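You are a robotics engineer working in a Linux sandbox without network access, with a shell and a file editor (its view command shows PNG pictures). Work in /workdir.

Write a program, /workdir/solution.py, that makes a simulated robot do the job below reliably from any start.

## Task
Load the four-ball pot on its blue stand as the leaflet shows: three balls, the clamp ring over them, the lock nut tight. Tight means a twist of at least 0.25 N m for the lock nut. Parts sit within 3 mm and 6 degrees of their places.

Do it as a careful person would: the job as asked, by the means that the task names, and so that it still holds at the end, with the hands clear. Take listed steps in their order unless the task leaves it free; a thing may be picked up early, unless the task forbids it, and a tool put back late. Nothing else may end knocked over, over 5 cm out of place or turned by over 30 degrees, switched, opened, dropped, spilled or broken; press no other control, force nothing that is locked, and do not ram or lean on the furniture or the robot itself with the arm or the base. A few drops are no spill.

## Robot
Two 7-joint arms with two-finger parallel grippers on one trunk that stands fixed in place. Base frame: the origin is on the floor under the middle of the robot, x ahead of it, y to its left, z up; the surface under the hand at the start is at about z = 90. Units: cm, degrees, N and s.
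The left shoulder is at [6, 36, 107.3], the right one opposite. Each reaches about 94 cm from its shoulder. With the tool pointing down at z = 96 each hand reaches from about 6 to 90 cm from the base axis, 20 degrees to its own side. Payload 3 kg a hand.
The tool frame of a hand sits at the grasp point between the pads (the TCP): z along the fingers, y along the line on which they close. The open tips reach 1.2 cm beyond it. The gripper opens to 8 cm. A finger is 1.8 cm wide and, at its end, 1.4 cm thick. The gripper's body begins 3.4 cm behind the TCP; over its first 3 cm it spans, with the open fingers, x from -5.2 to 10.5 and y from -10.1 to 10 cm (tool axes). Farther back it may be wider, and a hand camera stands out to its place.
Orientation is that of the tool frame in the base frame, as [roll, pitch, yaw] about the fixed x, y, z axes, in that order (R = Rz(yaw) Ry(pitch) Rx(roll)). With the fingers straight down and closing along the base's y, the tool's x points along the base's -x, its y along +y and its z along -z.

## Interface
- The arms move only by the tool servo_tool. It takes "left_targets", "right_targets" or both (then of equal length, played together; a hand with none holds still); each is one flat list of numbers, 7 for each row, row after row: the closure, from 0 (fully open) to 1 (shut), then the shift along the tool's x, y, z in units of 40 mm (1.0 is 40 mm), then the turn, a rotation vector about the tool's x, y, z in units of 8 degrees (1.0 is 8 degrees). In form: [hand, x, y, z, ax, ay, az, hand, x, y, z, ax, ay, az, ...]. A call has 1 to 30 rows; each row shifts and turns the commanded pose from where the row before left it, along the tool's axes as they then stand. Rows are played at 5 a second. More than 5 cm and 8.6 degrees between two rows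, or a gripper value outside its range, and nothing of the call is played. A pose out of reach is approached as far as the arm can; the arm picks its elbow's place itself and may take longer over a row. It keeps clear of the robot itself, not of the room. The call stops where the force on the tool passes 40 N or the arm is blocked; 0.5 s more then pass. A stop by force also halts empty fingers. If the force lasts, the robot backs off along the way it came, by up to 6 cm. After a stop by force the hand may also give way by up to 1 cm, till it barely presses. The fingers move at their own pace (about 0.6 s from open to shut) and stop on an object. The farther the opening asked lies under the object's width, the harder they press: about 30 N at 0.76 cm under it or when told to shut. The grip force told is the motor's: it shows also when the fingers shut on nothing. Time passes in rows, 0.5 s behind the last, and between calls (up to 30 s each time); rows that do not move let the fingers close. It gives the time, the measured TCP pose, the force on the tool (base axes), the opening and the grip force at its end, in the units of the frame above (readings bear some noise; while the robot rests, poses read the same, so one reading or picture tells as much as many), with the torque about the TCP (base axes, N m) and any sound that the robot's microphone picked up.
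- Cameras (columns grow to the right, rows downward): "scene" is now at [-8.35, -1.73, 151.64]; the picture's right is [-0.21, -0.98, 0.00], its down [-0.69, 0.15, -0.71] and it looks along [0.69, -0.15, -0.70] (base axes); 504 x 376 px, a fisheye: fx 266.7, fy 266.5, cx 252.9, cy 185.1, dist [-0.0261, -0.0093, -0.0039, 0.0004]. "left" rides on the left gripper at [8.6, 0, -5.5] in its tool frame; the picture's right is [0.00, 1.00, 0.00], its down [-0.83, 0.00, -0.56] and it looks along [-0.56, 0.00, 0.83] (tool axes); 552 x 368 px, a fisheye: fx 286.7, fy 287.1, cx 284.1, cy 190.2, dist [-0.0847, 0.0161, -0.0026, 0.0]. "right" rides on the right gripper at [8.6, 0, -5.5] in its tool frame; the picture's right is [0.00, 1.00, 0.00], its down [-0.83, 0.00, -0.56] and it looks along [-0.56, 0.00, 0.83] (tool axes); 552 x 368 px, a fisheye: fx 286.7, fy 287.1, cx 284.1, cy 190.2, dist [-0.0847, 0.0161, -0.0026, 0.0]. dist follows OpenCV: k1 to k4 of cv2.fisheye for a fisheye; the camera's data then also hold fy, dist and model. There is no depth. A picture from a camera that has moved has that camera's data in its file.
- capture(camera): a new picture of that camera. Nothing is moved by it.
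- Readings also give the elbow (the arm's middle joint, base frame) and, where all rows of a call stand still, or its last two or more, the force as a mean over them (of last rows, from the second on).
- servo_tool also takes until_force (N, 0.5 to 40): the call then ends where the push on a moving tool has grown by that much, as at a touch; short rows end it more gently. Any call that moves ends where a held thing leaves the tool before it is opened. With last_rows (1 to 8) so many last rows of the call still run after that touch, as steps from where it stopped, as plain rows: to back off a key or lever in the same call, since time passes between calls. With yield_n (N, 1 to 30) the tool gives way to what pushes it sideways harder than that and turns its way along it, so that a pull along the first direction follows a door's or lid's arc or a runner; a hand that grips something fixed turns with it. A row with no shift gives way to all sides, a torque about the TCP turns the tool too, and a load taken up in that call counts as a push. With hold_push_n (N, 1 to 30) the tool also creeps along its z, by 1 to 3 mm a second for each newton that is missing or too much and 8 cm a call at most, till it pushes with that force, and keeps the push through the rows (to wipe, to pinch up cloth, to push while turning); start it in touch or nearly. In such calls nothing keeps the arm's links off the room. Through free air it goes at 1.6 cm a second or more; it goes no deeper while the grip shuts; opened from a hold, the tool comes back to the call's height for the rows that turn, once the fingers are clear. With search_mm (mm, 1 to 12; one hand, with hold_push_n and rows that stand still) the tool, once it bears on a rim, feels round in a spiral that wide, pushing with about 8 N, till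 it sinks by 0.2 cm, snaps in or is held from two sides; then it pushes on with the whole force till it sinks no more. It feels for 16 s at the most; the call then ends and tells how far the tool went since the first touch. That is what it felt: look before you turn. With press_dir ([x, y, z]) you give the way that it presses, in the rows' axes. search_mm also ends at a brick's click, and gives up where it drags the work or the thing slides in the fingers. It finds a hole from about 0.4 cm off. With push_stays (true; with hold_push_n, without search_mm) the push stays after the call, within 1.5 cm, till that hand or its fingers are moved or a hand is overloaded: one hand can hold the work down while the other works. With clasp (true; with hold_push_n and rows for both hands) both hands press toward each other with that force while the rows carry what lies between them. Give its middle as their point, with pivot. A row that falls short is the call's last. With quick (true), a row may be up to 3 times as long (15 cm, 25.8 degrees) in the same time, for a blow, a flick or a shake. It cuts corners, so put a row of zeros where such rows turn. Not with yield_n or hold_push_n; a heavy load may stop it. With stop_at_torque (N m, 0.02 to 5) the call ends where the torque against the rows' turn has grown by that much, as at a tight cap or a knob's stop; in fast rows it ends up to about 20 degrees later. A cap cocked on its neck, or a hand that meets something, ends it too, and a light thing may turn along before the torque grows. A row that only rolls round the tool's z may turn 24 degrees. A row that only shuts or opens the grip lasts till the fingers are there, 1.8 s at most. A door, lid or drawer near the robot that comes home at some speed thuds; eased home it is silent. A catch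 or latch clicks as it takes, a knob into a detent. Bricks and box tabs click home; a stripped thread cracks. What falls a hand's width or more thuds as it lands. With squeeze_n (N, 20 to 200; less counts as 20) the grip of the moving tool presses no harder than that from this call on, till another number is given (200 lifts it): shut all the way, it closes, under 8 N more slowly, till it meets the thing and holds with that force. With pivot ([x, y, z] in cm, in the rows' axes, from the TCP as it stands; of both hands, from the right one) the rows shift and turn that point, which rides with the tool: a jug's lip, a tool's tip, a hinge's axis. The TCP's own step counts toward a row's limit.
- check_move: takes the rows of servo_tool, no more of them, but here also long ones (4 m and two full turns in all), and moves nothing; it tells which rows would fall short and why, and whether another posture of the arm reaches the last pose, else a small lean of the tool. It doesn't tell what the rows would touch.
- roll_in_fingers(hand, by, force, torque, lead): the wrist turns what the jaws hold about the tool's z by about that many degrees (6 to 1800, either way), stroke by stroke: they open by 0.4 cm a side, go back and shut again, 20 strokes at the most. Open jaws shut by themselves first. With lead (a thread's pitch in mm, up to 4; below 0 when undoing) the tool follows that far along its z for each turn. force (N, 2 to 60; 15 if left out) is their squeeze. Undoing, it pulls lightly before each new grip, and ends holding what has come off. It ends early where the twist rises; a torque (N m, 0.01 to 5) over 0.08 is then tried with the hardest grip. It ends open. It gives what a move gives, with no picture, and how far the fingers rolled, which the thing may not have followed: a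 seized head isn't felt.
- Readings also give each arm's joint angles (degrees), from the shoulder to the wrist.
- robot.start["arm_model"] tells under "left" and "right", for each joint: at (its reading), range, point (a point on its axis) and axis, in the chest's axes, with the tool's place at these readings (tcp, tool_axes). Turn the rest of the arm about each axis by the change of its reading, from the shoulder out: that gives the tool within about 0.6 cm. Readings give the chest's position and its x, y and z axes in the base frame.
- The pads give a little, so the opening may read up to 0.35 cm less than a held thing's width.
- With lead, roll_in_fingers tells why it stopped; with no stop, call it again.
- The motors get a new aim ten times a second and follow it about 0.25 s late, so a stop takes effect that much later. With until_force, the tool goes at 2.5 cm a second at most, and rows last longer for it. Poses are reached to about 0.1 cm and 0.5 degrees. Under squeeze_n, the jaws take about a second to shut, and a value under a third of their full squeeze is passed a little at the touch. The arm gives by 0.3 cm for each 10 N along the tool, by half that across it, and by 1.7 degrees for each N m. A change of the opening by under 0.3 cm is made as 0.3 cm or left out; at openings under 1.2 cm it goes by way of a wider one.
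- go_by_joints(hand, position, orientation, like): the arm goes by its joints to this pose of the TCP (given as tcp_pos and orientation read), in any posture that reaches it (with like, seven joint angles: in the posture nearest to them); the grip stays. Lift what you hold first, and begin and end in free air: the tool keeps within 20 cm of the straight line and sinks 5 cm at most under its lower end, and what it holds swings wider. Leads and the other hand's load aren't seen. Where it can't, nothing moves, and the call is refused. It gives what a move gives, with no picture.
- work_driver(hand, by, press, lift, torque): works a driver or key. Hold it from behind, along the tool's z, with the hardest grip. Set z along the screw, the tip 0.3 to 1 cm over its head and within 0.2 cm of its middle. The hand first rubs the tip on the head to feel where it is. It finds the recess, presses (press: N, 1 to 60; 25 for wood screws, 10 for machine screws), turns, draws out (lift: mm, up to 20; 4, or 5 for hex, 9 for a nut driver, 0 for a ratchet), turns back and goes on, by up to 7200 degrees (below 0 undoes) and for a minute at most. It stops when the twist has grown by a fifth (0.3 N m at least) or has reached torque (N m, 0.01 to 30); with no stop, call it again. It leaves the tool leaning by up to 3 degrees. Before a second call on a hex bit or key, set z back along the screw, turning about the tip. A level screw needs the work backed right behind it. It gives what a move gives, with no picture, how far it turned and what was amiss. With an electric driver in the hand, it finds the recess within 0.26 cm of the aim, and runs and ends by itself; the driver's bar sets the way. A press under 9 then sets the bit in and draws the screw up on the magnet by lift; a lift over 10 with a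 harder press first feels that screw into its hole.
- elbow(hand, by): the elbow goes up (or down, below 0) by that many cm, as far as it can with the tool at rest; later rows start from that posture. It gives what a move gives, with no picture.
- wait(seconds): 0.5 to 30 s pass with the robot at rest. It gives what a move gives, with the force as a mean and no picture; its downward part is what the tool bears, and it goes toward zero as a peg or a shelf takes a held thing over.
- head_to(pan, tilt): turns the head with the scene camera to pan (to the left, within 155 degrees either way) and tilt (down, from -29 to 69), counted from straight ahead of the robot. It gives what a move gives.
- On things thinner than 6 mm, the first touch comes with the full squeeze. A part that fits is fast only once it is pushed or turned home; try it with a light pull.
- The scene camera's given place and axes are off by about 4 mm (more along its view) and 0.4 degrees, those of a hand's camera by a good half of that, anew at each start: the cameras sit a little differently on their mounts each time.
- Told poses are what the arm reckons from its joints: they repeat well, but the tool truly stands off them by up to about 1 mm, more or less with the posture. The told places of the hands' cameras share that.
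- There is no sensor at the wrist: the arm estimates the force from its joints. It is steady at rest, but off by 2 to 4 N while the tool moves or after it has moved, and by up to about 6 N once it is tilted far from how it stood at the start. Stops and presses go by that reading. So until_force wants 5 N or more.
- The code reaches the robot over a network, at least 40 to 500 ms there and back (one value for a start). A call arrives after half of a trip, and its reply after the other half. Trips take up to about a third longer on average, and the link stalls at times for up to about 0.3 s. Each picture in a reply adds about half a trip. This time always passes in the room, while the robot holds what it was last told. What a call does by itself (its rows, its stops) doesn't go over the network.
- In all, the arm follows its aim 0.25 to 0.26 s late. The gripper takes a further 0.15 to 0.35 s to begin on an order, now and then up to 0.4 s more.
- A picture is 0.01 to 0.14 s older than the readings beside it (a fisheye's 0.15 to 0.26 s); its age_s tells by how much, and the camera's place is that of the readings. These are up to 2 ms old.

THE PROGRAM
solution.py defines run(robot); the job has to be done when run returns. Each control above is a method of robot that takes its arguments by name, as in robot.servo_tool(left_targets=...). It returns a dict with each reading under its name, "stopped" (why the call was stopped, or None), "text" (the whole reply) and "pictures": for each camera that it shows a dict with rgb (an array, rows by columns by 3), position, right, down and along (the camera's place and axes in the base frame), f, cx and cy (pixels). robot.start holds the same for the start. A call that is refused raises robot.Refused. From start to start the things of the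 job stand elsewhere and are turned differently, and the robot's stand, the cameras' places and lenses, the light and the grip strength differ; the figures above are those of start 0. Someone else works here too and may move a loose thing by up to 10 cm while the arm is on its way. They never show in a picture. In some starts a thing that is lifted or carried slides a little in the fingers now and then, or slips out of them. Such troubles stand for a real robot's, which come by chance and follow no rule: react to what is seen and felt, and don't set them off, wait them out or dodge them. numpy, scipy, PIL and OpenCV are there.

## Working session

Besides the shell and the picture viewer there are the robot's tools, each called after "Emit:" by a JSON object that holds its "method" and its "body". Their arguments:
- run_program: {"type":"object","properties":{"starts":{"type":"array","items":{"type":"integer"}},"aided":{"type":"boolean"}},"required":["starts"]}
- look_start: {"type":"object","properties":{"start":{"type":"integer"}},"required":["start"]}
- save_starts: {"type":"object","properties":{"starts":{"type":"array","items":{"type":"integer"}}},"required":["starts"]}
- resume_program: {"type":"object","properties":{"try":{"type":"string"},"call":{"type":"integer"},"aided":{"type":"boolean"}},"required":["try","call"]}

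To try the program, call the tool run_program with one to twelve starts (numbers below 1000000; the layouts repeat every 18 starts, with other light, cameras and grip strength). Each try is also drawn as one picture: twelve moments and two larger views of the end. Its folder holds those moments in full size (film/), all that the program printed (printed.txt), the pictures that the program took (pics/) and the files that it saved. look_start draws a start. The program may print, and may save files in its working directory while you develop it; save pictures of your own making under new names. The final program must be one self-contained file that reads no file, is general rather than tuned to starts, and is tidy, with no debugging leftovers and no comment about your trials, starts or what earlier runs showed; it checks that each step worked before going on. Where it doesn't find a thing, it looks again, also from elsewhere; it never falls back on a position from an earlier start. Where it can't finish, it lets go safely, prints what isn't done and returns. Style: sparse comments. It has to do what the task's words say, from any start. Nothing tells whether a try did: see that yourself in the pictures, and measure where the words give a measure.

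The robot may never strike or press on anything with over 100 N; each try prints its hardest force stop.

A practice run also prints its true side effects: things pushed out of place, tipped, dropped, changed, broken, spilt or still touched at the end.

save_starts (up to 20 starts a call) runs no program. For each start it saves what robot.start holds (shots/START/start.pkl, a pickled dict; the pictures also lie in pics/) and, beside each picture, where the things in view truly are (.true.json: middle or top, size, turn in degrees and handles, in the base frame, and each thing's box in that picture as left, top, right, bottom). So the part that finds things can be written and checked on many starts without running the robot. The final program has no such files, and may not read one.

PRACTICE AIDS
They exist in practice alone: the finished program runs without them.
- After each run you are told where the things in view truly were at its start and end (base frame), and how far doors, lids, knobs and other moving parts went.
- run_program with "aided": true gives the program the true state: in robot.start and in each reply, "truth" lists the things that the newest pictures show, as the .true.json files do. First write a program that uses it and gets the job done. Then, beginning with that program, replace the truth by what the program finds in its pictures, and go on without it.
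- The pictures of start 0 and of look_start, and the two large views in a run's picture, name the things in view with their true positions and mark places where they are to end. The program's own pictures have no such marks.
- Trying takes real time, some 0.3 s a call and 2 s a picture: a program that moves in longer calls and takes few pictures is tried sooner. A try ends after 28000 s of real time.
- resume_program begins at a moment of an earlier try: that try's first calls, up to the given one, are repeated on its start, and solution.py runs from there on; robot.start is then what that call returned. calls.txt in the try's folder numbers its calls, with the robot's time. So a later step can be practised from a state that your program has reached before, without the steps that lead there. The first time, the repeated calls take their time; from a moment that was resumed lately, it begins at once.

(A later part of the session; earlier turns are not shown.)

Emit:
{"method": "look_start", "body": {"start": 7}}

```text
time_s: 0.0
left_tcp_pos: [49.46, 48.02, 122.15]
left_orientation: [-180.0, 0.0, 180.0]
left_wrist_force: [0.0, 0.0, 0.0]
left_moment: [0.0, 0.0, 0.0]
left_opening: 8.0
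left_grasp_force: 0.1
left_joint angles: [-11.9, -19.7, -3.0, 117.4, -1.0, 82.3, -14.6]
left_elbow: [3.09, 35.79, 139.82]
right_tcp_pos: [55.89, -3.19, 125.04]
right_orientation: [180.0, 0.0, 180.0]
right_wrist_force: [0.0, 0.0, 0.0]
right_moment: [0.0, 0.0, 0.0]
right_opening: 8.0
right_grasp_force: 0.0
right_joint angles: [29.0, 7.9, 4.8, 82.1, -0.7, 90.0, 33.8]
right_elbow: [16.61, -29.29, 137.51]
chest position: [-0.0, 0.01, 107.31]
chest axes: [[1.0, 0.0, 0.0], [0.0, 1.0, 0.0], [0.0, 0.0, 1.0]]
head pan, tilt: [16.9, 46.9]
pictures: runs/002_start7/pics/000_scene.png, runs/002_start7/pics/000_right.png, runs/002_start7/pics/000_left.png
```

View /workdir/runs/002_start7/pics/000_scene.png

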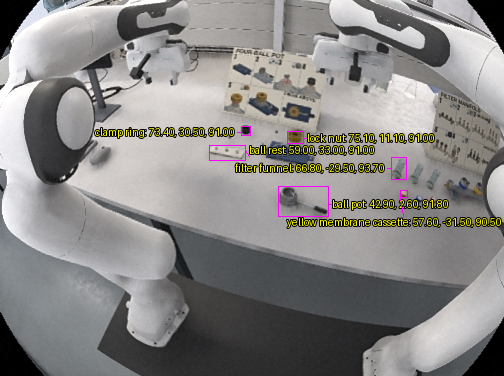

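```bash
cd /workdir; python3 -c "
from PIL import Image
W=Image.new('RGB',(552*3,368*4))
for k,i in enumerate([4,6,7,9,12,13]):
    W.paste(Image.open(f'shots/{i}/pics/000_right.png'),((k%3)*552,(k//3)*736))
    W.paste(Image.open(f'shots/{i}/pics/000_left.png'),((k%3)*552,(k//3)*736+368))
W.save('v/a.png')
"
```

```text
(no output)
```

View /workdir/v/a.png

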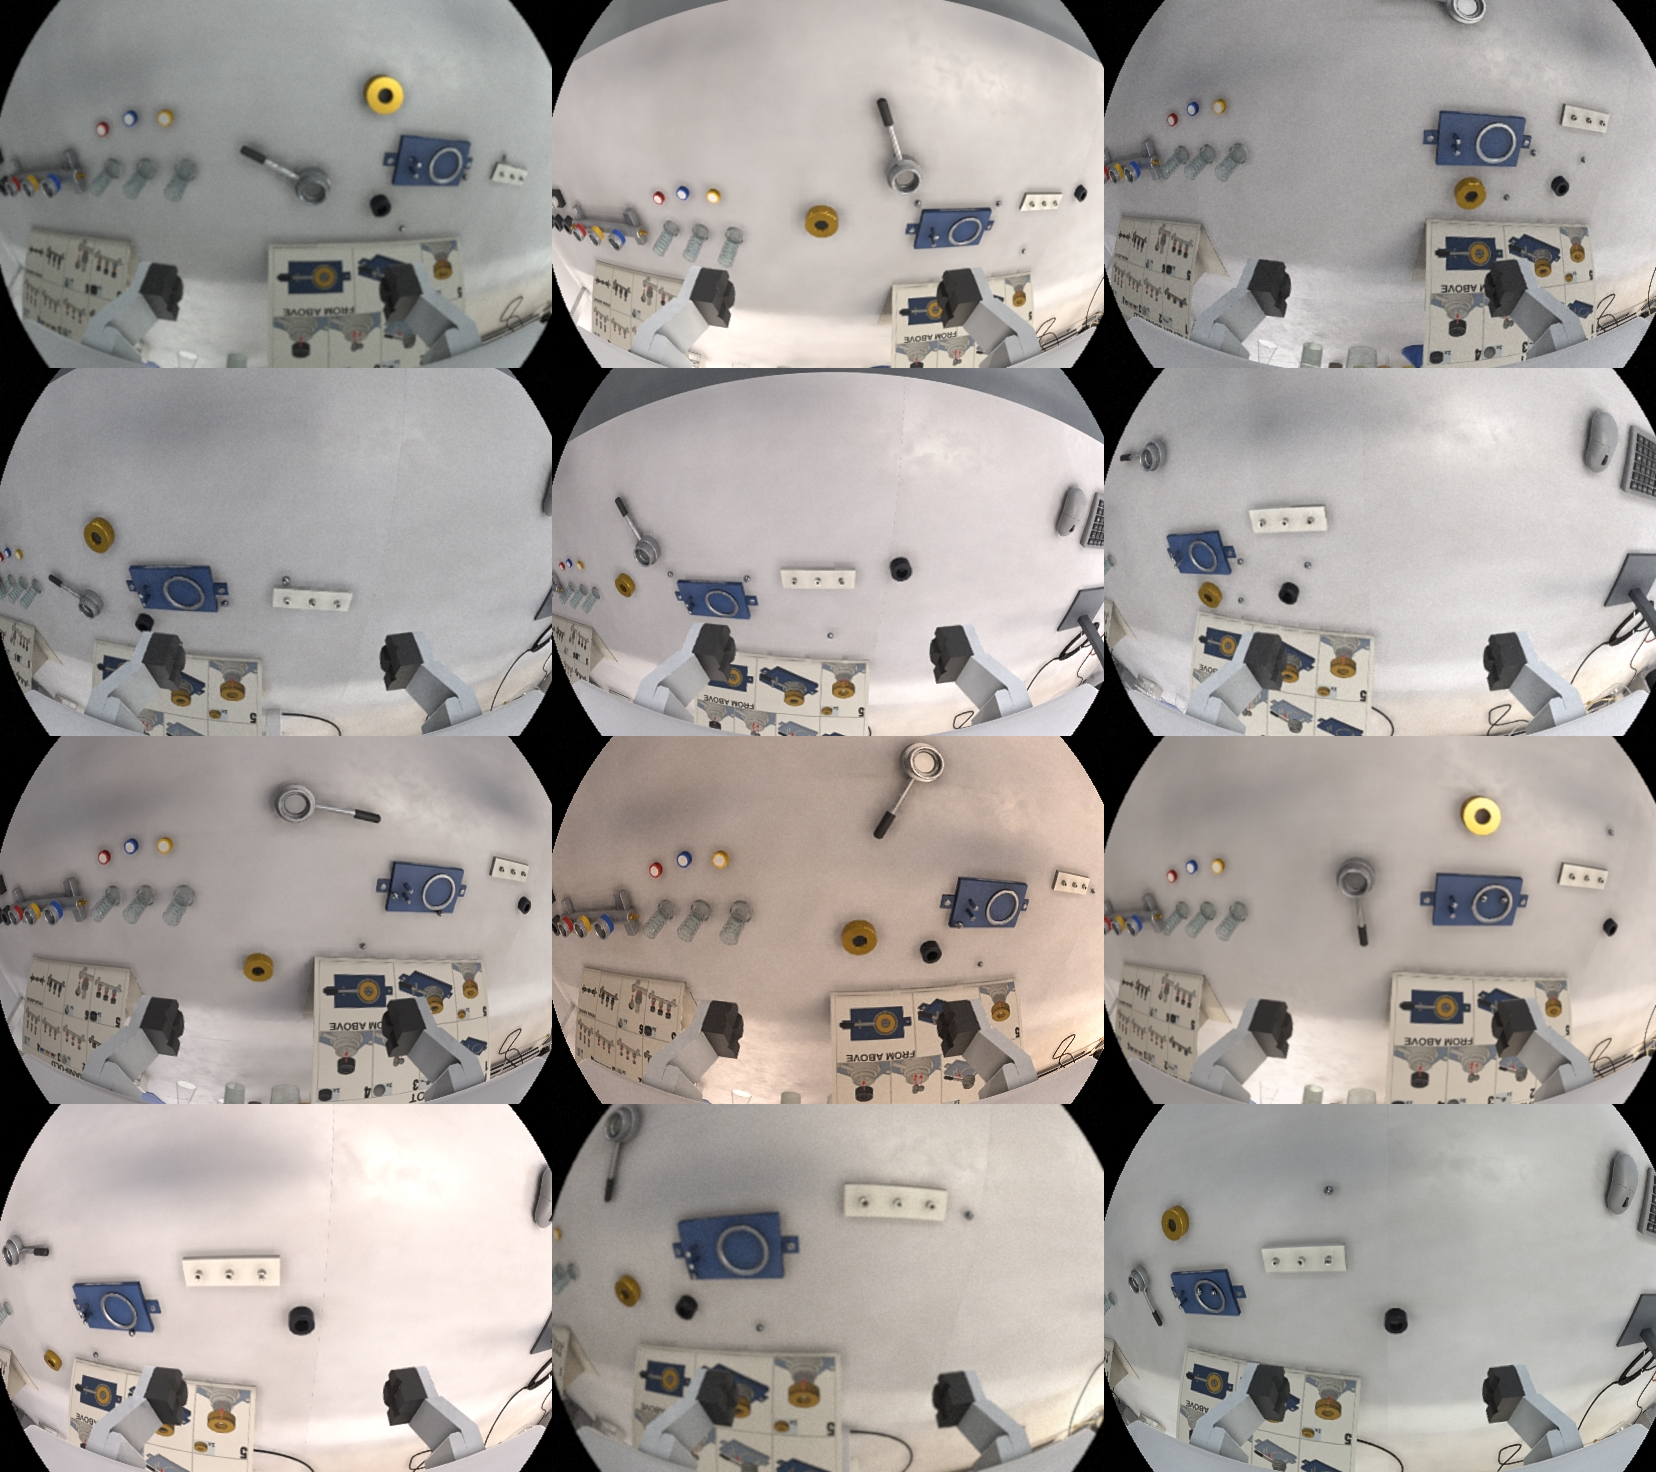

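```bash
cd /workdir; mkdir -p src; cat > src/explore_base.py <<'EOF'
import numpy as np, cv2, pickle
from scipy.spatial.transform import Rotation as Rot

def down(yaw, pitch=0.0):
    # tool x points along -x for yaw 0
    return Rot.from_euler('z', yaw, degrees=True).as_matrix() @ Rot.from_euler('y', pitch, degrees=True).as_matrix() @ np.diag([-1.,1,-1])

class Arm:
    def __init__(s, robot, name):
        s.r=robot; s.n=name; s.grip=0.0; s.take(robot.start)
    def take(s, o):
        s.o=o
        s.p=np.array(o[s.n+'_tcp_pos'],float)
        s.R=Rot.from_euler('xyz',o[s.n+'_orientation'],degrees=True).as_matrix()
        s.F=np.array(o[s.n+'_wrist_force'],float); s.M=np.array(o[s.n+'_moment'],float)
        s.w=o[s.n+'_opening']; s.q=o[s.n+'_joint angles']
    def rows(s,p,R,step=3.0,turn=7.5,n=None):
        rv=Rot.from_matrix(s.R.T@R).as_rotvec(degrees=True)
        d=np.array(p,float)-s.p
        if n is None: n=int(max(1,np.ceil(np.linalg.norm(d)/step),np.ceil(np.linalg.norm(rv)/turn)))
        out=[]
        for i in range(n):
            Ri=s.R@Rot.from_rotvec(rv*i/n,degrees=True).as_matrix()
            out.append([s.grip,*(Ri.T@d/n/4),*(rv/n/8)])
        return out
    def play(s,rows,**k):
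        for i in range(0,len(rows),30):
            o=s.r.servo_tool(**{s.n+'_targets':[float(v) for r in rows[i:i+30] for v in r]},**k)
            s.take(o)
            if o['stopped']: print('STOP',o['stopped']); break
        return o
    def go(s,p,R=None,step=3.0,turn=7.5,**k):
        R=s.R if R is None else R
        o=s.play(s.rows(p,R,step,turn),**k)
        print(s.n,'go',np.round(p,2),'->',s.p,o[s.n+'_orientation'],'F',s.F,'q',s.q,'w',s.w,list(o.get('pictures',{})))
        return o
    def hand(s,g,**k):
        s.grip=g
        o=s.play([[g,0,0,0,0,0,0]]*2,**k); print('hand',g,s.w,o[s.n+'_grasp_force'],s.F); return o
CAM=np.array([8.6,0,-5.5])
def cam_at(a,c,R):
    return a.go(np.array(c,float)-R@CAM,R)
EOF
cat src/explore_base.py > solution.py; cat >> solution.py <<'EOF'
def run(robot):
    L=Arm(robot,'left'); R=Arm(robot,'right')
    print(robot.start.get('truth'))
    shots={}
    def snap(a,name):
        o=robot.capture(camera=a.n); shots[name]=o['pictures'][a.n]; print(name,o.get('truth'))
        return o
    o=cam_at(L,[59,13,108],down(0,20)); print(o['text']); o=snap(L,'rest'); print(o['text'])
    cam_at(L,[54,13,101],down(0,0)); snap(L,'rest2')
    cam_at(L,[65.9,12.8,103],down(0,20)); snap(L,'ring')
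    cam_at(L,[59,12.8,101],down(0,0)); snap(L,'ring2')
    cam_at(L,[52,5,115],down(0,0))
    cam_at(L,[66,2,112],down(0,-25)); snap(L,'leaf')
    cam_at(L,[68,-8,110],down(0,-25)); snap(L,'leaf2')
    cam_at(L,[68,10,110],down(0,-25)); snap(L,'leaf3')
    L.go([55,35,120],down(0))
    cam_at(R,[64,-7,110],down(0,25)); snap(R,'stand')
    cam_at(R,[56,-7,103],down(0,0)); snap(R,'stand2')
    cam_at(R,[50.7,-8,105],down(0,25)); snap(R,'nut')
    cam_at(R,[43,-8,102],down(0,0)); snap(R,'nut2')
    cam_at(R,[52,-27,107],down(0,25)); snap(R,'pot')
    cam_at(R,[42,-27,103],down(0,0)); snap(R,'pot2')
    pickle.dump(shots,open('shots.pkl','wb'))
EOF
```

```text
(no output)
```

Emit:
{"method": "run_program", "body": {"starts": [0], "aided": true}}

```text
start 0: the program ran to its end; ended at 35 s after 28 calls; force stops 0; side effects: none; picture: runs/003_start0/film.png
truly, at the start (base frame, cm): ball pot middle [54.4, -27.5, 91.8], turned -13.0 degrees; test ball middle [77.6, 9.0, 90.6], turned 80.0 degrees; test ball middle [73.1, 0.7, 90.6], turned 94.0 degrees; test ball middle [50.0, -17.4, 90.6], turned -1.0 degrees; clamp ring middle [65.9, 12.8, 91.0], turned 10.0 degrees; lock nut middle [50.7, -8.0, 91.0], turned 78.0 degrees; filter funnel middle [66.8, -49.5, 93.7], turned -90.0 degrees; ball rest middle [59.0, 13.0, 91.0], turned -90.0 degrees; yellow membrane cassette middle [57.6, -51.5, 90.5], turned -90.0 degrees; filter funnel middle [66.4, -57.0, 93.7], turned -90.0 degrees; blue membrane cassette middle [57.0, -58.0, 90.5], turned -90.0 degrees; filter funnel middle [66.0, -64.5, 93.7], turned -90.0 degrees; red membrane cassette middle [58.2, -64.5, 90.5], turned -90.0 degrees
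truly, at the end (base frame, cm): ball pot middle [54.4, -27.5, 91.8], turned -13.0 degrees; test ball middle [77.6, 9.0, 90.6], turned 80.0 degrees; test ball middle [73.1, 0.7, 90.6], turned 94.0 degrees; test ball middle [50.0, -17.4, 90.6], turned -1.0 degrees; clamp ring middle [65.9, 12.8, 91.0], turned 10.0 degrees; lock nut middle [50.7, -8.0, 91.0], turned 78.0 degrees; yellow membrane cassette middle [57.6, -51.5, 90.5], turned -90.0 degrees; filter funnel middle [66.8, -49.5, 93.7], turned -90.0 degrees; blue membrane cassette middle [57.0, -58.0, 90.5], turned -90.0 degrees; filter funnel middle [66.4, -57.0, 93.7], turned -90.0 degrees; ball rest middle [59.0, 13.0, 91.0], turned -90.0 degrees; red membrane cassette middle [58.2, -64.5, 90.5], turned -90.0 degrees; filter funnel middle [66.0, -64.5, 93.7], turned -90.0 degrees; computer mouse middle [43.0, 62.8, 91.9], turned -95.0 degrees
'foot_top_z': [90.0, 91.1]}, {'name': 'filter funnel', 'centre': [66.0, -64.5, 93.7], 'size': [3.7, 3.7, 7.5], 'yaw': -90.0, 'tilt': 0, 'foot_top_z': [90.0, 97.5]}, {'name': 'four-ball pot leaflet', 'centre': [95.0, -8.4, 103.3], 'size': [42.0, 19.3, 26.5], 'yaw': -103.0, 'tilt': 0, 'foot_top_z': [90.0, 116.5]}, {'name': 'computer mouse', 'centre': [43.0, 62.8, 91.9], 'size': [6.3, 11.2, 3.8], 'yaw': -95.0, 'tilt': 0, 'foot_top_z': [90.0, 93.8]}]
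right go [ 50.6 -27.   97.5] -> [ 50.59 -27.    97.5 ] [-179.8, -0.1, 179.7] F [ 0.8  0.4 -0.6] q [8.7, -7.9, 2.8, 143.2, 0.2, 44.8, 11.6] w 7.99 []
pot2 [{'name': 'ball pot', 'centre': [54.4, -27.5, 91.8], 'size': [15.3, 5.6, 3.6], 'yaw': -13.0, 'tilt': 0, 'foot_top_z': [90.0, 93.6]}, {'name': 'test ball', 'centre': [77.6, 9.0, 90.6], 'size': [1.3, 1.3, 1.3], 'yaw': 80.0, 'tilt': 0, 'foot_top_z': [90.0, 91.3]}, {'name': 'test ball', 'centre': [73.1, 0.7, 90.6], 'size': [1.3, 1.3, 1.3], 'yaw': 94.0, 'tilt': 0, 'foot_top_z': [90.0, 91.3]}, {'name': 'test ball', 'centre': [50.0, -17.4, 90.6], 'size': [1.3, 1.3, 1.3], 'yaw': -1.0, 'tilt': 0, 'foot_top_z': [90.0, 91.3]}, {'name': 'clamp ring', 'centre': [65.9, 12.8, 91.0], 'size': [3.6, 3.6, 2.1], 'yaw': 10.0, 'tilt': 0, 'foot_top_z': [90.0, 92.1]}, {'name': 'lock nut', 'centre': [50.7, -8.0, 91.0], 'size': [5.6, 5.6, 2.1], 'yaw': 78.0, 'tilt': 0, 'foot_top_z': [90.0, 92.1]}, {'name': 'yellow membrane cassette', 'centre': [57.6, -51.5, 90.5], 'size': [2.5, 2.5, 1.1], 'yaw': -90.0, 'tilt': 0, 'foot_top_z': [90.0, 91.1]}, {'name': 'filter funnel', 'centre': [66.8, -49.5, 93.7], 'size': [3.7, 3.7, 7.5], 'yaw': -90.0, 'tilt': 0, 'foot_top_z': [90.0, 97.5]}, {'name': 'blue membrane cassette', 'centre': [57.0, -58.0, 90.5], 'size': [2.5, 2.5, 1.1], 'yaw': -90.0, 'tilt': 0, 'foot_top_z': [90.0, 91.1]}, {'name': 'filter funnel', 'centre': [66.4, -57.0, 93.7], 'size': [3.7, 3.7, 7.5], 'yaw': -90.0, 'tilt': 0, 'foot_top_z': [90.0, 97.5]}, {'name': 'ball rest', 'centre': [59.0, 13.0, 91.0], 'size': [12.5, 4.0, 2.0], 'yaw': -90.0, 'tilt': 0, 'foot_top_z': [90.0, 92.0]}, {'name': 'red membrane cassette', 'centre': [58.2, -64.5, 90.5], 'size': [2.5, 2.5, 1.1], 'yaw': -90.0, 'tilt': 0, 'foot_top_z': [90.0, 91.1]}, {'name': 'filter funnel',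 'centre': [66.0, -64.5, 93.7], 'size': [3.7, 3.7, 7.5], 'yaw': -90.0, 'tilt': 0, 'foot_top_z': [90.0, 97.5]}, {'name': 'computer mouse', 'centre': [43.0, 62.8, 91.9], 'size': [6.3, 11.2, 3.8], 'yaw': -95.0, 'tilt': 0, 'foot_top_z': [90.0, 93.8]}]
```

```bash
cd /workdir; ls runs/003_start0 runs/003_start0/pics; grep -v "'name'" runs/003_start0/printed.txt; cat runs/003_start0/calls.txt | head -40; cat > mont.py <<'EOF'
import sys
from PIL import Image, ImageDraw
import os
def mont(files,out,cols=3,scale=1.0,crop=None):
    ims=[Image.open(f).convert('RGB') for f in files]
    if crop: ims=[i.crop(crop) for i in ims]
    w=int(max(i.width for i in ims)*scale);h=int(max(i.height for i in ims)*scale)
    W=Image.new('RGB',(w*min(cols,len(ims)),h*((len(ims)+cols-1)//cols)))
    for k,i in enumerate(ims):
        i=i.resize((int(i.width*scale),int(i.height*scale)),Image.LANCZOS)
        ImageDraw.Draw(i).text((3,3),'/'.join(files[k].split('/')[-3:]).replace('/pics',''),fill=(255,0,0))
        W.paste(i,((k%cols)*w,(k//cols)*h))
    W.save(out)
if __name__=='__main__':
    mont(sys.argv[4:],sys.argv[1],int(sys.argv[2]),float(sys.argv[3]))
EOF
```

```text
runs/003_start0:
calls.txt
film
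film.png
pics
printed.txt
shots.pkl
solution.py

runs/003_start0/pics:
000_left.json
000_left.png
000_right.json
000_right.png
000_scene.json
000_scene.png
002_left.json
002_left.png
004_left.json
004_left.png
007_left.json
007_left.png
009_left.json
009_left.png
013_left.json
013_left.png
015_left.json
015_left.png
018_left.json
018_left.png
022_right.json
022_right.png
024_right.json
024_right.png
026_right.json
026_right.png
029_right.json
029_right.png
031_right.json
031_right.png
033_right.json
033_right.png
left go [65.2  13.   99.89] -> [65.14 13.01 99.98] [179.9, -20.0, -179.8] F [-0.2  0.9  1.4] q [13.4, 31.1, 7.4, 82.8, 3.0, 85.1, 19.9] w 7.99 []
time_s: 2.6
left_tcp_pos: [65.14, 13.01, 99.98]
left_orientation: [179.9, -20.0, -179.8]
left_wrist_force: [-0.2, 0.9, 1.4]
left_moment: [-0.15, 0.07, -0.09]
left_opening: 7.99
left_grasp_force: 0.0
left_joint angles: [13.4, 31.1, 7.4, 82.8, 3.0, 85.1, 19.9]
left_elbow: [28.39, 29.5, 130.1]
right_tcp_pos: [60.15, -34.41, 123.91]
right_orientation: [180.0, 0.0, 180.0]
right_wrist_force: [-0.3, -0.1, 0.8]
right_moment: [0.08, 0.0, -0.11]
right_opening: 7.99
right_grasp_force: 0.1
right_joint angles: [1.6, -3.1, 0.0, 97.5, 0.0, 85.6, 1.7]
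right_elbow: [12.51, -35.81, 139.31]
left joints allow a turn about the tool's z of: [260.0, -110.0]
chest position: [-0.02, 0.0, 107.31]
chest axes: [[1.0, 0.0, 0.0003], [0.0, 1.0, 0.0], [-0.0003, 0.0, 1.0]]
head pan, tilt: [-12.1, 44.8]
taken
left go [62.6 13.  95.5] -> [62.74 13.03 95.43] [-179.8, -0.3, 180.0] F [ 1.  -0.1  0.1] q [15.8, 18.5, 6.6, 111.8, -2.3, 50.0, 23.5] w 7.99 []
left go [72.1  12.8  94.89] -> [72.06 12.71 94.93] [179.7, -19.6, -179.9] F [0.  0.7 0.4] q [14.0, 49.2, 6.4, 59.6, 1.1, 89.9, 18.9] w 7.99 []
left go [67.6 12.8 95.5] -> [67.57 12.9  95.48] [-179.7, -0.3, 179.9] F [ 0.9 -1.1  1.3] q [15.5, 25.9, 5.6, 100.3, -2.5, 54.1, 21.9] w 7.99 []
left go [ 60.6   5.  109.5] -> [ 60.5    4.87 109.4 ] [179.9, 0.2, 179.9] F [ 1.8 -0.8  0. ] q [21.6, 13.1, 9.1, 98.2, -2.4, 68.8, 31.2] w 7.99 []
left go [ 76.12   2.   110.65] -> [ 76.16   2.04 110.71] [179.9, 24.6, -180.0] F [ 1.2 -1.   0.3] q [24.6, 30.3, 4.2, 77.5, -17.3, 51.4, 36.2] w 7.99 []
left go [ 78.12  -8.   108.65] -> [ 78.14  -7.97 108.71] [-179.9, 25.4, -179.9] F [ 0.5 -1.   1.8] q [32.3, 50.8, 3.5, 46.1, -18.6, 62.8, 39.6] w 7.99 []
left go [ 78.12  10.   108.65] -> [ 78.16   9.9  108.55] [179.9, 25.0, -180.0] F [ 0.7 -0.2  0.2] q [18.3, 27.6, 3.6, 85.4, -15.0, 44.5, 29.8] w 7.99 []
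left go [ 55  35 120] -> [ 55.04  35.08 120.1 ] [-179.9, 0.2, 179.8] F [ 0.5 -0.1 -0.4] q [4.1, -13.0, -2.7, 113.9, -0.5, 78.9, 1.3] w 7.99 []
right go [ 69.47  -7.   101.38] -> [ 69.5   -6.99 101.43] [179.9, -25.0, 179.9] F [0.8 0.  0. ] q [18.0, 56.5, 8.9, 37.7, 3.0, 109.0, 25.0] w 7.99 []
right go [64.6 -7.  97.5] -> [64.65 -7.02 97.41] [-179.6, 0.1, -179.8] F [ 1.5  0.2 -0.3] q [20.1, 23.8, 7.0, 100.5, -3.9, 56.0, 28.5] w 7.99 []
right go [56.17 -8.   96.38] -> [56.13 -7.93 96.48] [179.7, -25.1, -179.9] F [0.  0.7 0.7] q [16.7, 24.4, 10.3, 99.1, 7.2, 79.3, 24.2] w 7.99 []
right go [51.6 -8.  96.5] -> [51.53 -8.04 96.41] [179.9, 0.0, 179.7] F [1.9 0.5 0. ] q [20.9, 5.7, 10.7, 128.5, -1.4, 45.8, 32.8] w 7.99 []
right go [ 57.47 -27.    98.38] -> [ 57.59 -26.99  98.44] [179.9, -24.7, -179.5] F [ 0.9  1.3 -1. ] q [7.2, 15.6, 1.5, 108.3, 3.2, 80.5, 7.1] w 7.99 []
right go [ 50.6 -27.   97.5] -> [ 50.59 -27.    97.5 ] [-179.8, -0.1, 179.7] F [ 0.8  0.4 -0.6] q [8.7, -7.9, 2.8, 143.2, 0.2, 44.8, 11.6] w 7.99 []
1 2.6 s servo_tool
2 2.9 s capture
3 4.3 s servo_tool
4 4.5 s capture
5 6.3 s servo_tool
6 6.5 s capture
7 8.1 s servo_tool
8 8.3 s capture
9 10.4 s servo_tool
10 12.4 s servo_tool
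11 12.6 s capture
12 14.5 s servo_tool
13 14.8 s capture
14 17.6 s servo_tool
15 17.8 s capture
16 21.2 s servo_tool
17 24.9 s servo_tool
18 25.1 s capture
19 26.8 s servo_tool
20 27.1 s capture
21 28.7 s servo_tool
22 28.9 s capture
23 30.6 s servo_tool
24 30.8 s capture
25 33.0 s servo_tool
26 33.3 s capture
27 34.9 s servo_tool
28 35.1 s capture
```

```bash
cd /workdir; P=runs/003_start0/pics; python3 mont.py v/a.png 2 1.6 $P/002_left.png $P/004_left.png $P/007_left.png $P/009_left.png; python3 mont.py v/b.png 2 1.6 $P/02[2469]_right.png $P/03*_right.png;  python3 -c "
from PIL import Image
from mont import mont
for k,n in enumerate(['013','015','018']):
    Image.open('$P/'+n+'_left.png').rotate(180).save(f'v/l{k}.png')
mont([f'v/l{k}.png' for k in range(3)],'v/c.png',2,1.7)
"
```

```text
(no output)
```

View /workdir/v/a.png

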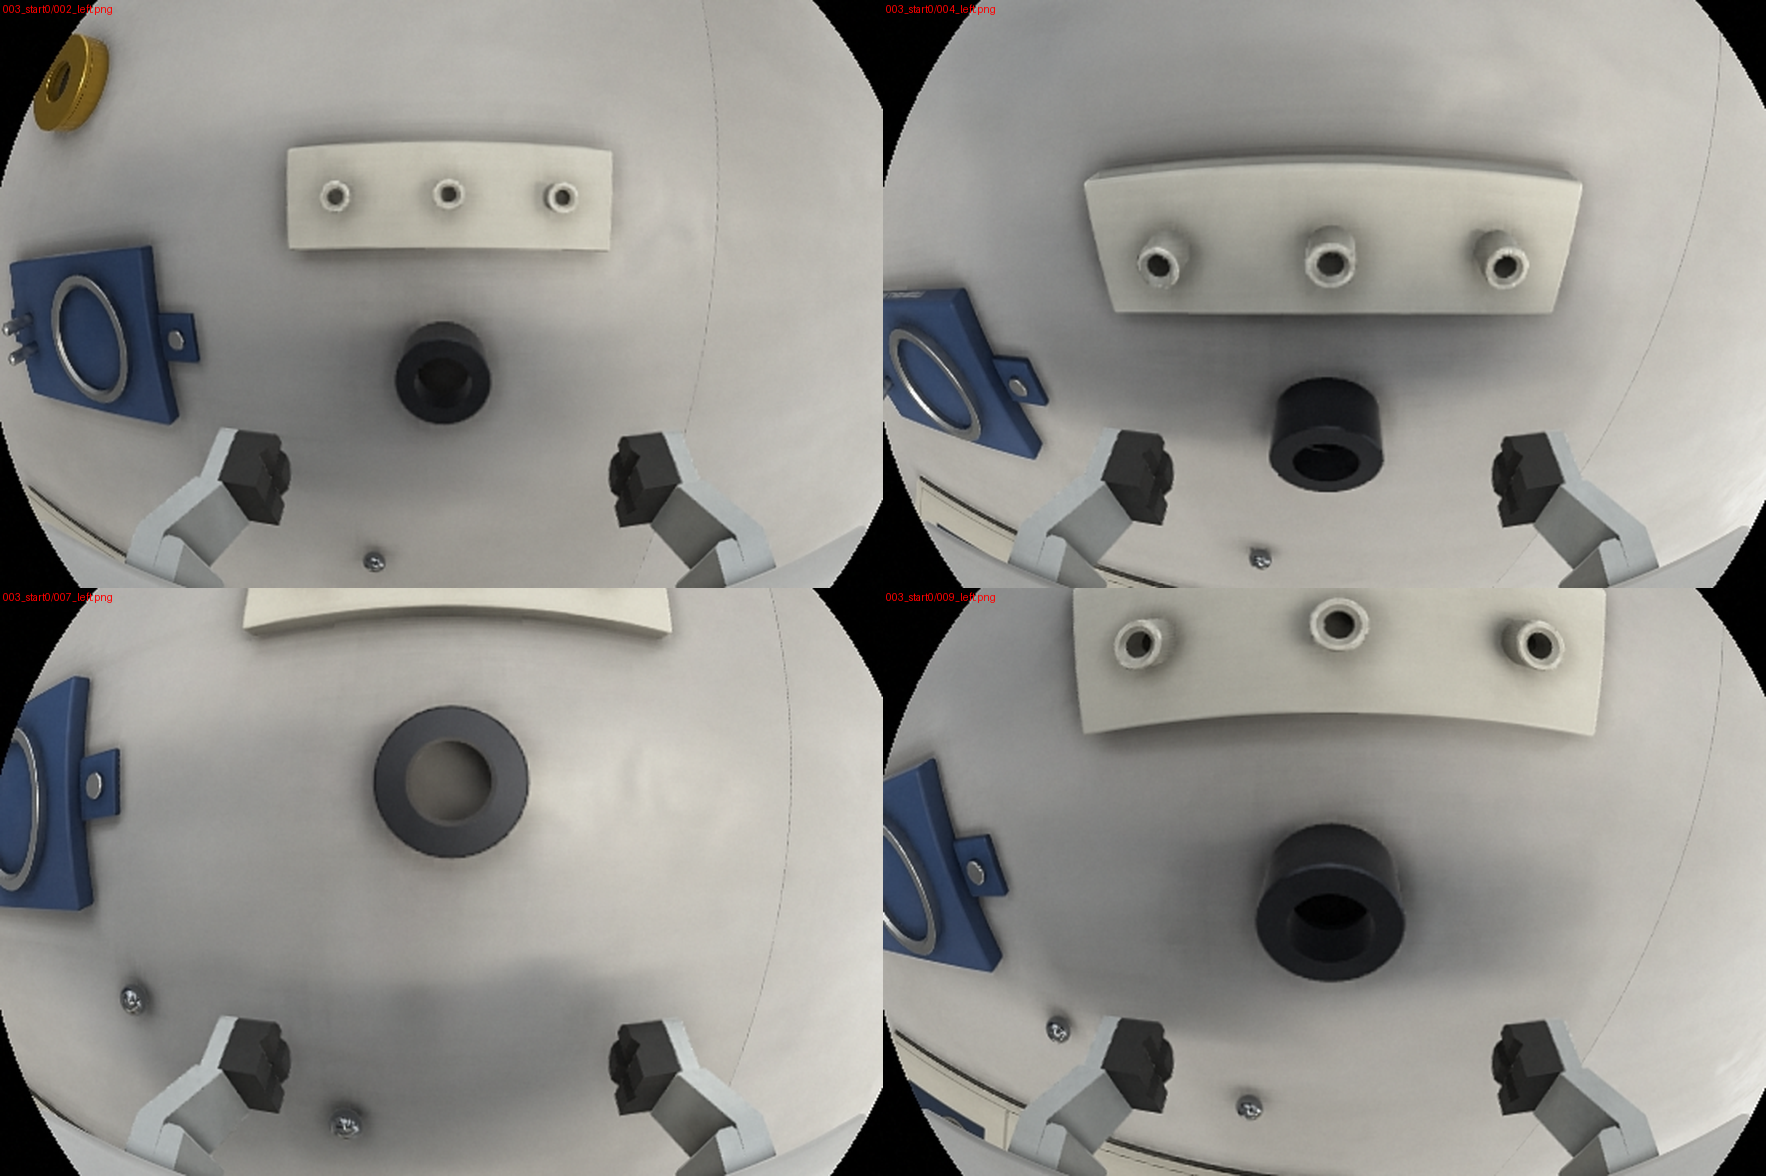

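View /workdir/v/b.png

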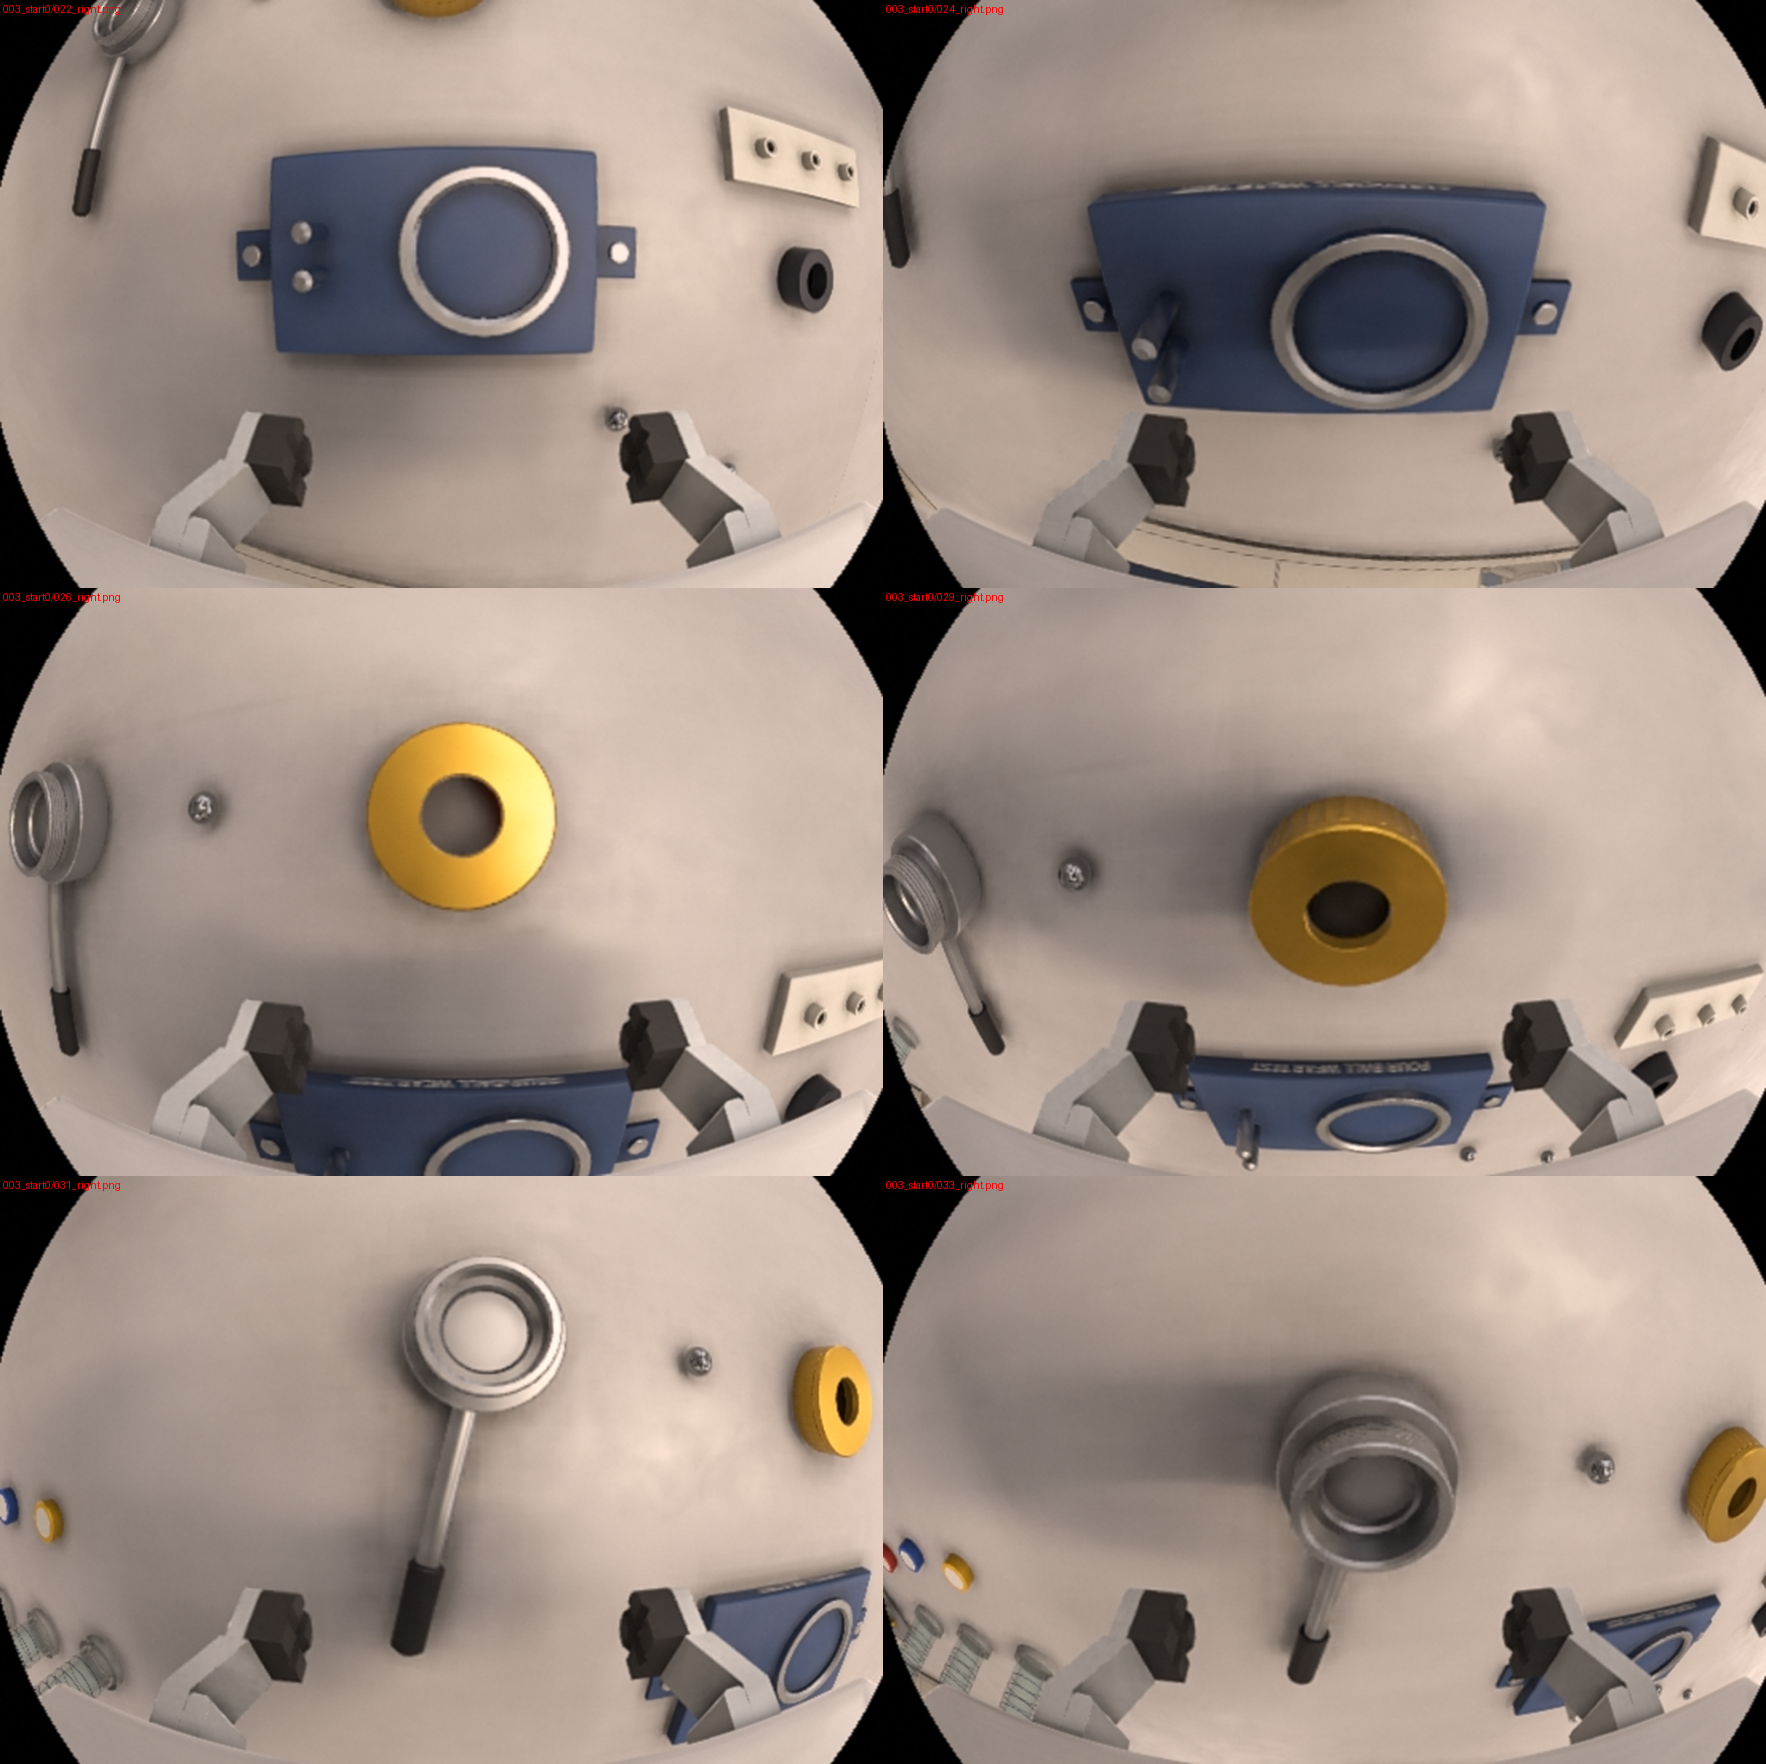

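View /workdir/v/c.png

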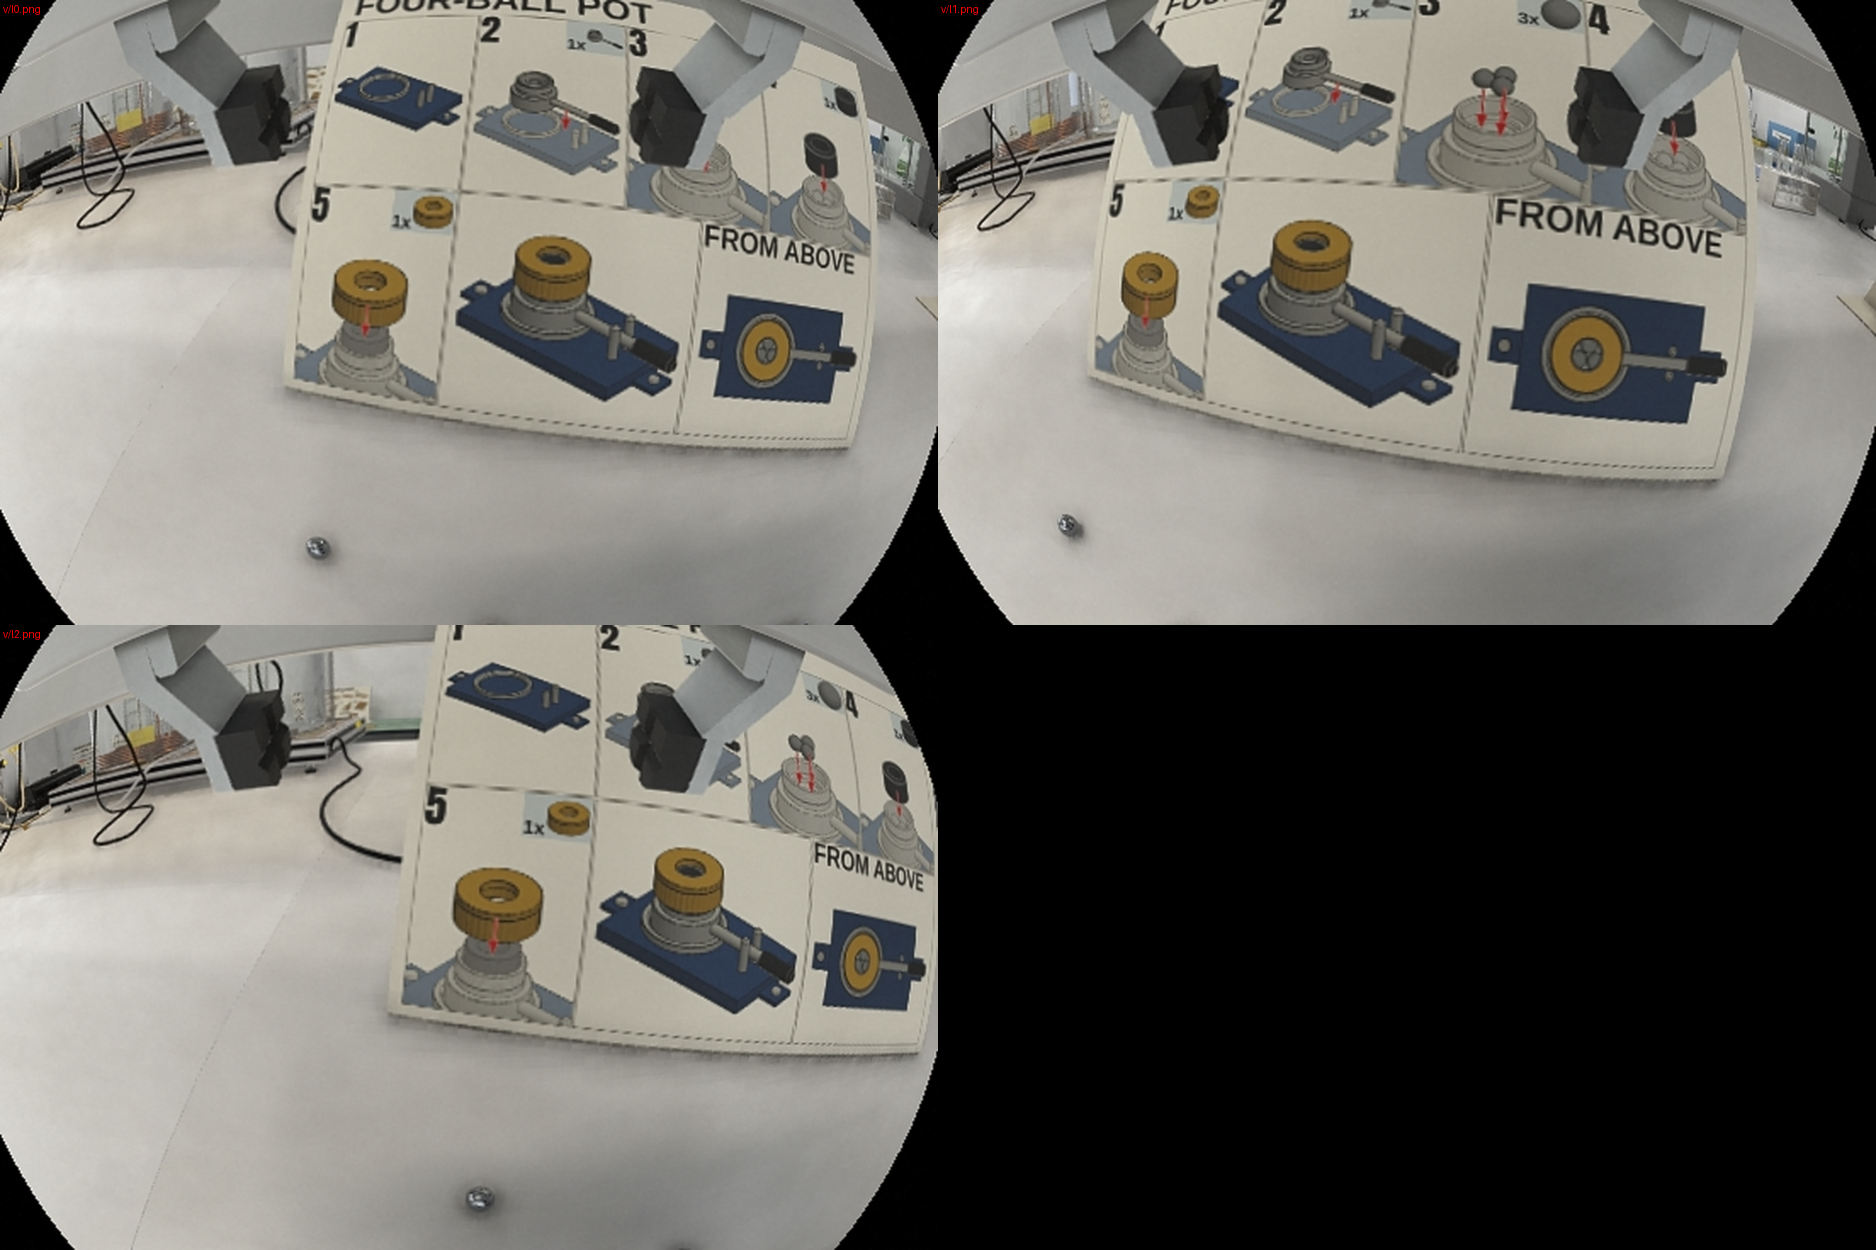

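```bash
cd /workdir; cat > cam.py <<'EOF'
import numpy as np, cv2, json, pickle
class View:
    def __init__(s,p):
        s.rgb=np.asarray(p['rgb']); s.c=np.array(p['position'],float)
        R=np.array([p['right'],p['down'],p['along']],float).T
        u,_,vt=np.linalg.svd(R); s.R=u@vt
        s.f=np.array([p['f'],p['fy']]); s.pp=np.array([p['cx'],p['cy']]); s.k=np.array(p['dist'])
    def project(s,P):
        q=(np.asarray(P,float)-s.c)@s.R
        r=np.hypot(q[...,0],q[...,1])+1e-12; t=np.arctan2(r,q[...,2]); t2=t*t
        d=t*(1+t2*(s.k[0]+t2*(s.k[1]+t2*(s.k[2]+t2*s.k[3]))))
        return q[...,:2]*(d/r)[...,None]*s.f+s.pp
    def ray(s,uv):
        m=(np.asarray(uv,float)-s.pp)/s.f; d=np.hypot(m[...,0],m[...,1])+1e-12; t=d.copy()
        for _ in range(12):
            t2=t*t; t=d/(1+t2*(s.k[0]+t2*(s.k[1]+t2*(s.k[2]+t2*s.k[3]))))
        q=np.concatenate([m*(np.sin(t)/d)[...,None],np.cos(t)[...,None]],-1)
        return q@s.R.T
    def onz(s,uv,z):
        r=s.ray(uv); return s.c+r*((z-s.c[2])/r[...,2])[...,None]
    def ortho(s,x0,x1,y0,y1,z,res):
        xs=np.arange(x1,x0,-res); ys=np.arange(y1,y0,-res)
        P=np.stack([*np.meshgrid(xs,ys,indexing='ij'),np.full((len(xs),len(ys)),z)],-1)
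        uv=s.project(P).astype(np.float32)
        return cv2.remap(s.rgb,uv[...,0],uv[...,1],cv2.INTER_CUBIC)
def load(f):
    p=json.load(open(f[:-4]+'.json')); p['rgb']=cv2.imread(f)[...,::-1].copy(); return View(p)
def tri(obs):
    A=np.zeros((3,3));b=np.zeros(3)
    for v,uv in obs:
        r=v.ray(uv);M=np.eye(3)-np.outer(r,r);A+=M;b+=M@v.c
    X=np.linalg.solve(A,b); return X,[np.round(v.project(X)-uv,1) for v,uv in obs]
EOF
cat src/explore_base.py > solution.py; cat >> solution.py <<'EOF'
def look(a,t,d,yaw,pitch):
    R=down(yaw,pitch); al=R@np.array([-.5619,0,.8272])
    cam_at(a,np.array(t)-al*d,R)
    a.r.capture(camera=a.n)
def run(robot):
    L=Arm(robot,'left'); R=Arm(robot,'right')
    L.go([45,40,125],down(0))
    R.go([60,-20,110],down(0))
    for t,d in (([64,-7,91],17),([50.7,-8,91],16),([50.5,-26,92],16)):
        for yaw,pitch in ((0,25),(0,0),(0,-20),(-60,0),(-110,0),(-60,25),(45,0),(90,0),(45,25)):
            look(R,t,d+(3 if pitch>0 else 0),yaw,pitch)
    R.go([45,-40,120],down(0))
    L.go([60,20,110],down(0))
    for t,d in (([65.9,12.8,91],15),([59,13,91],15)):
        for yaw,pitch in ((0,25),(0,0),(0,-20),(-60,0),(-110,0),(-60,25),(45,0),(90,0),(45,25)):
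            look(L,t,d+(3 if pitch>0 else 0),yaw,pitch)
EOF
python3 - <<'EOF'
import sys; sys.path.insert(0,'/workdir/src')
from explore_base import *
for pitch,d in ((25,18),(0,15),(-20,15)):
    R=down(0,pitch); al=R@np.array([-.5619,0,.8272]); p=np.array([0,0,91])-al*d-R@CAM; print(p, p+R@[10.5,0,-3.4])
EOF
```

```text
[  2.59588518   0.         100.14979617] [ -5.48344449   0.         107.66873439]
[ 0.1715  0.     97.908 ] [-10.3285   0.     101.308 ]
[-2.20151787  0.         97.55005308] [-13.23115887   0.          97.15379648]
```

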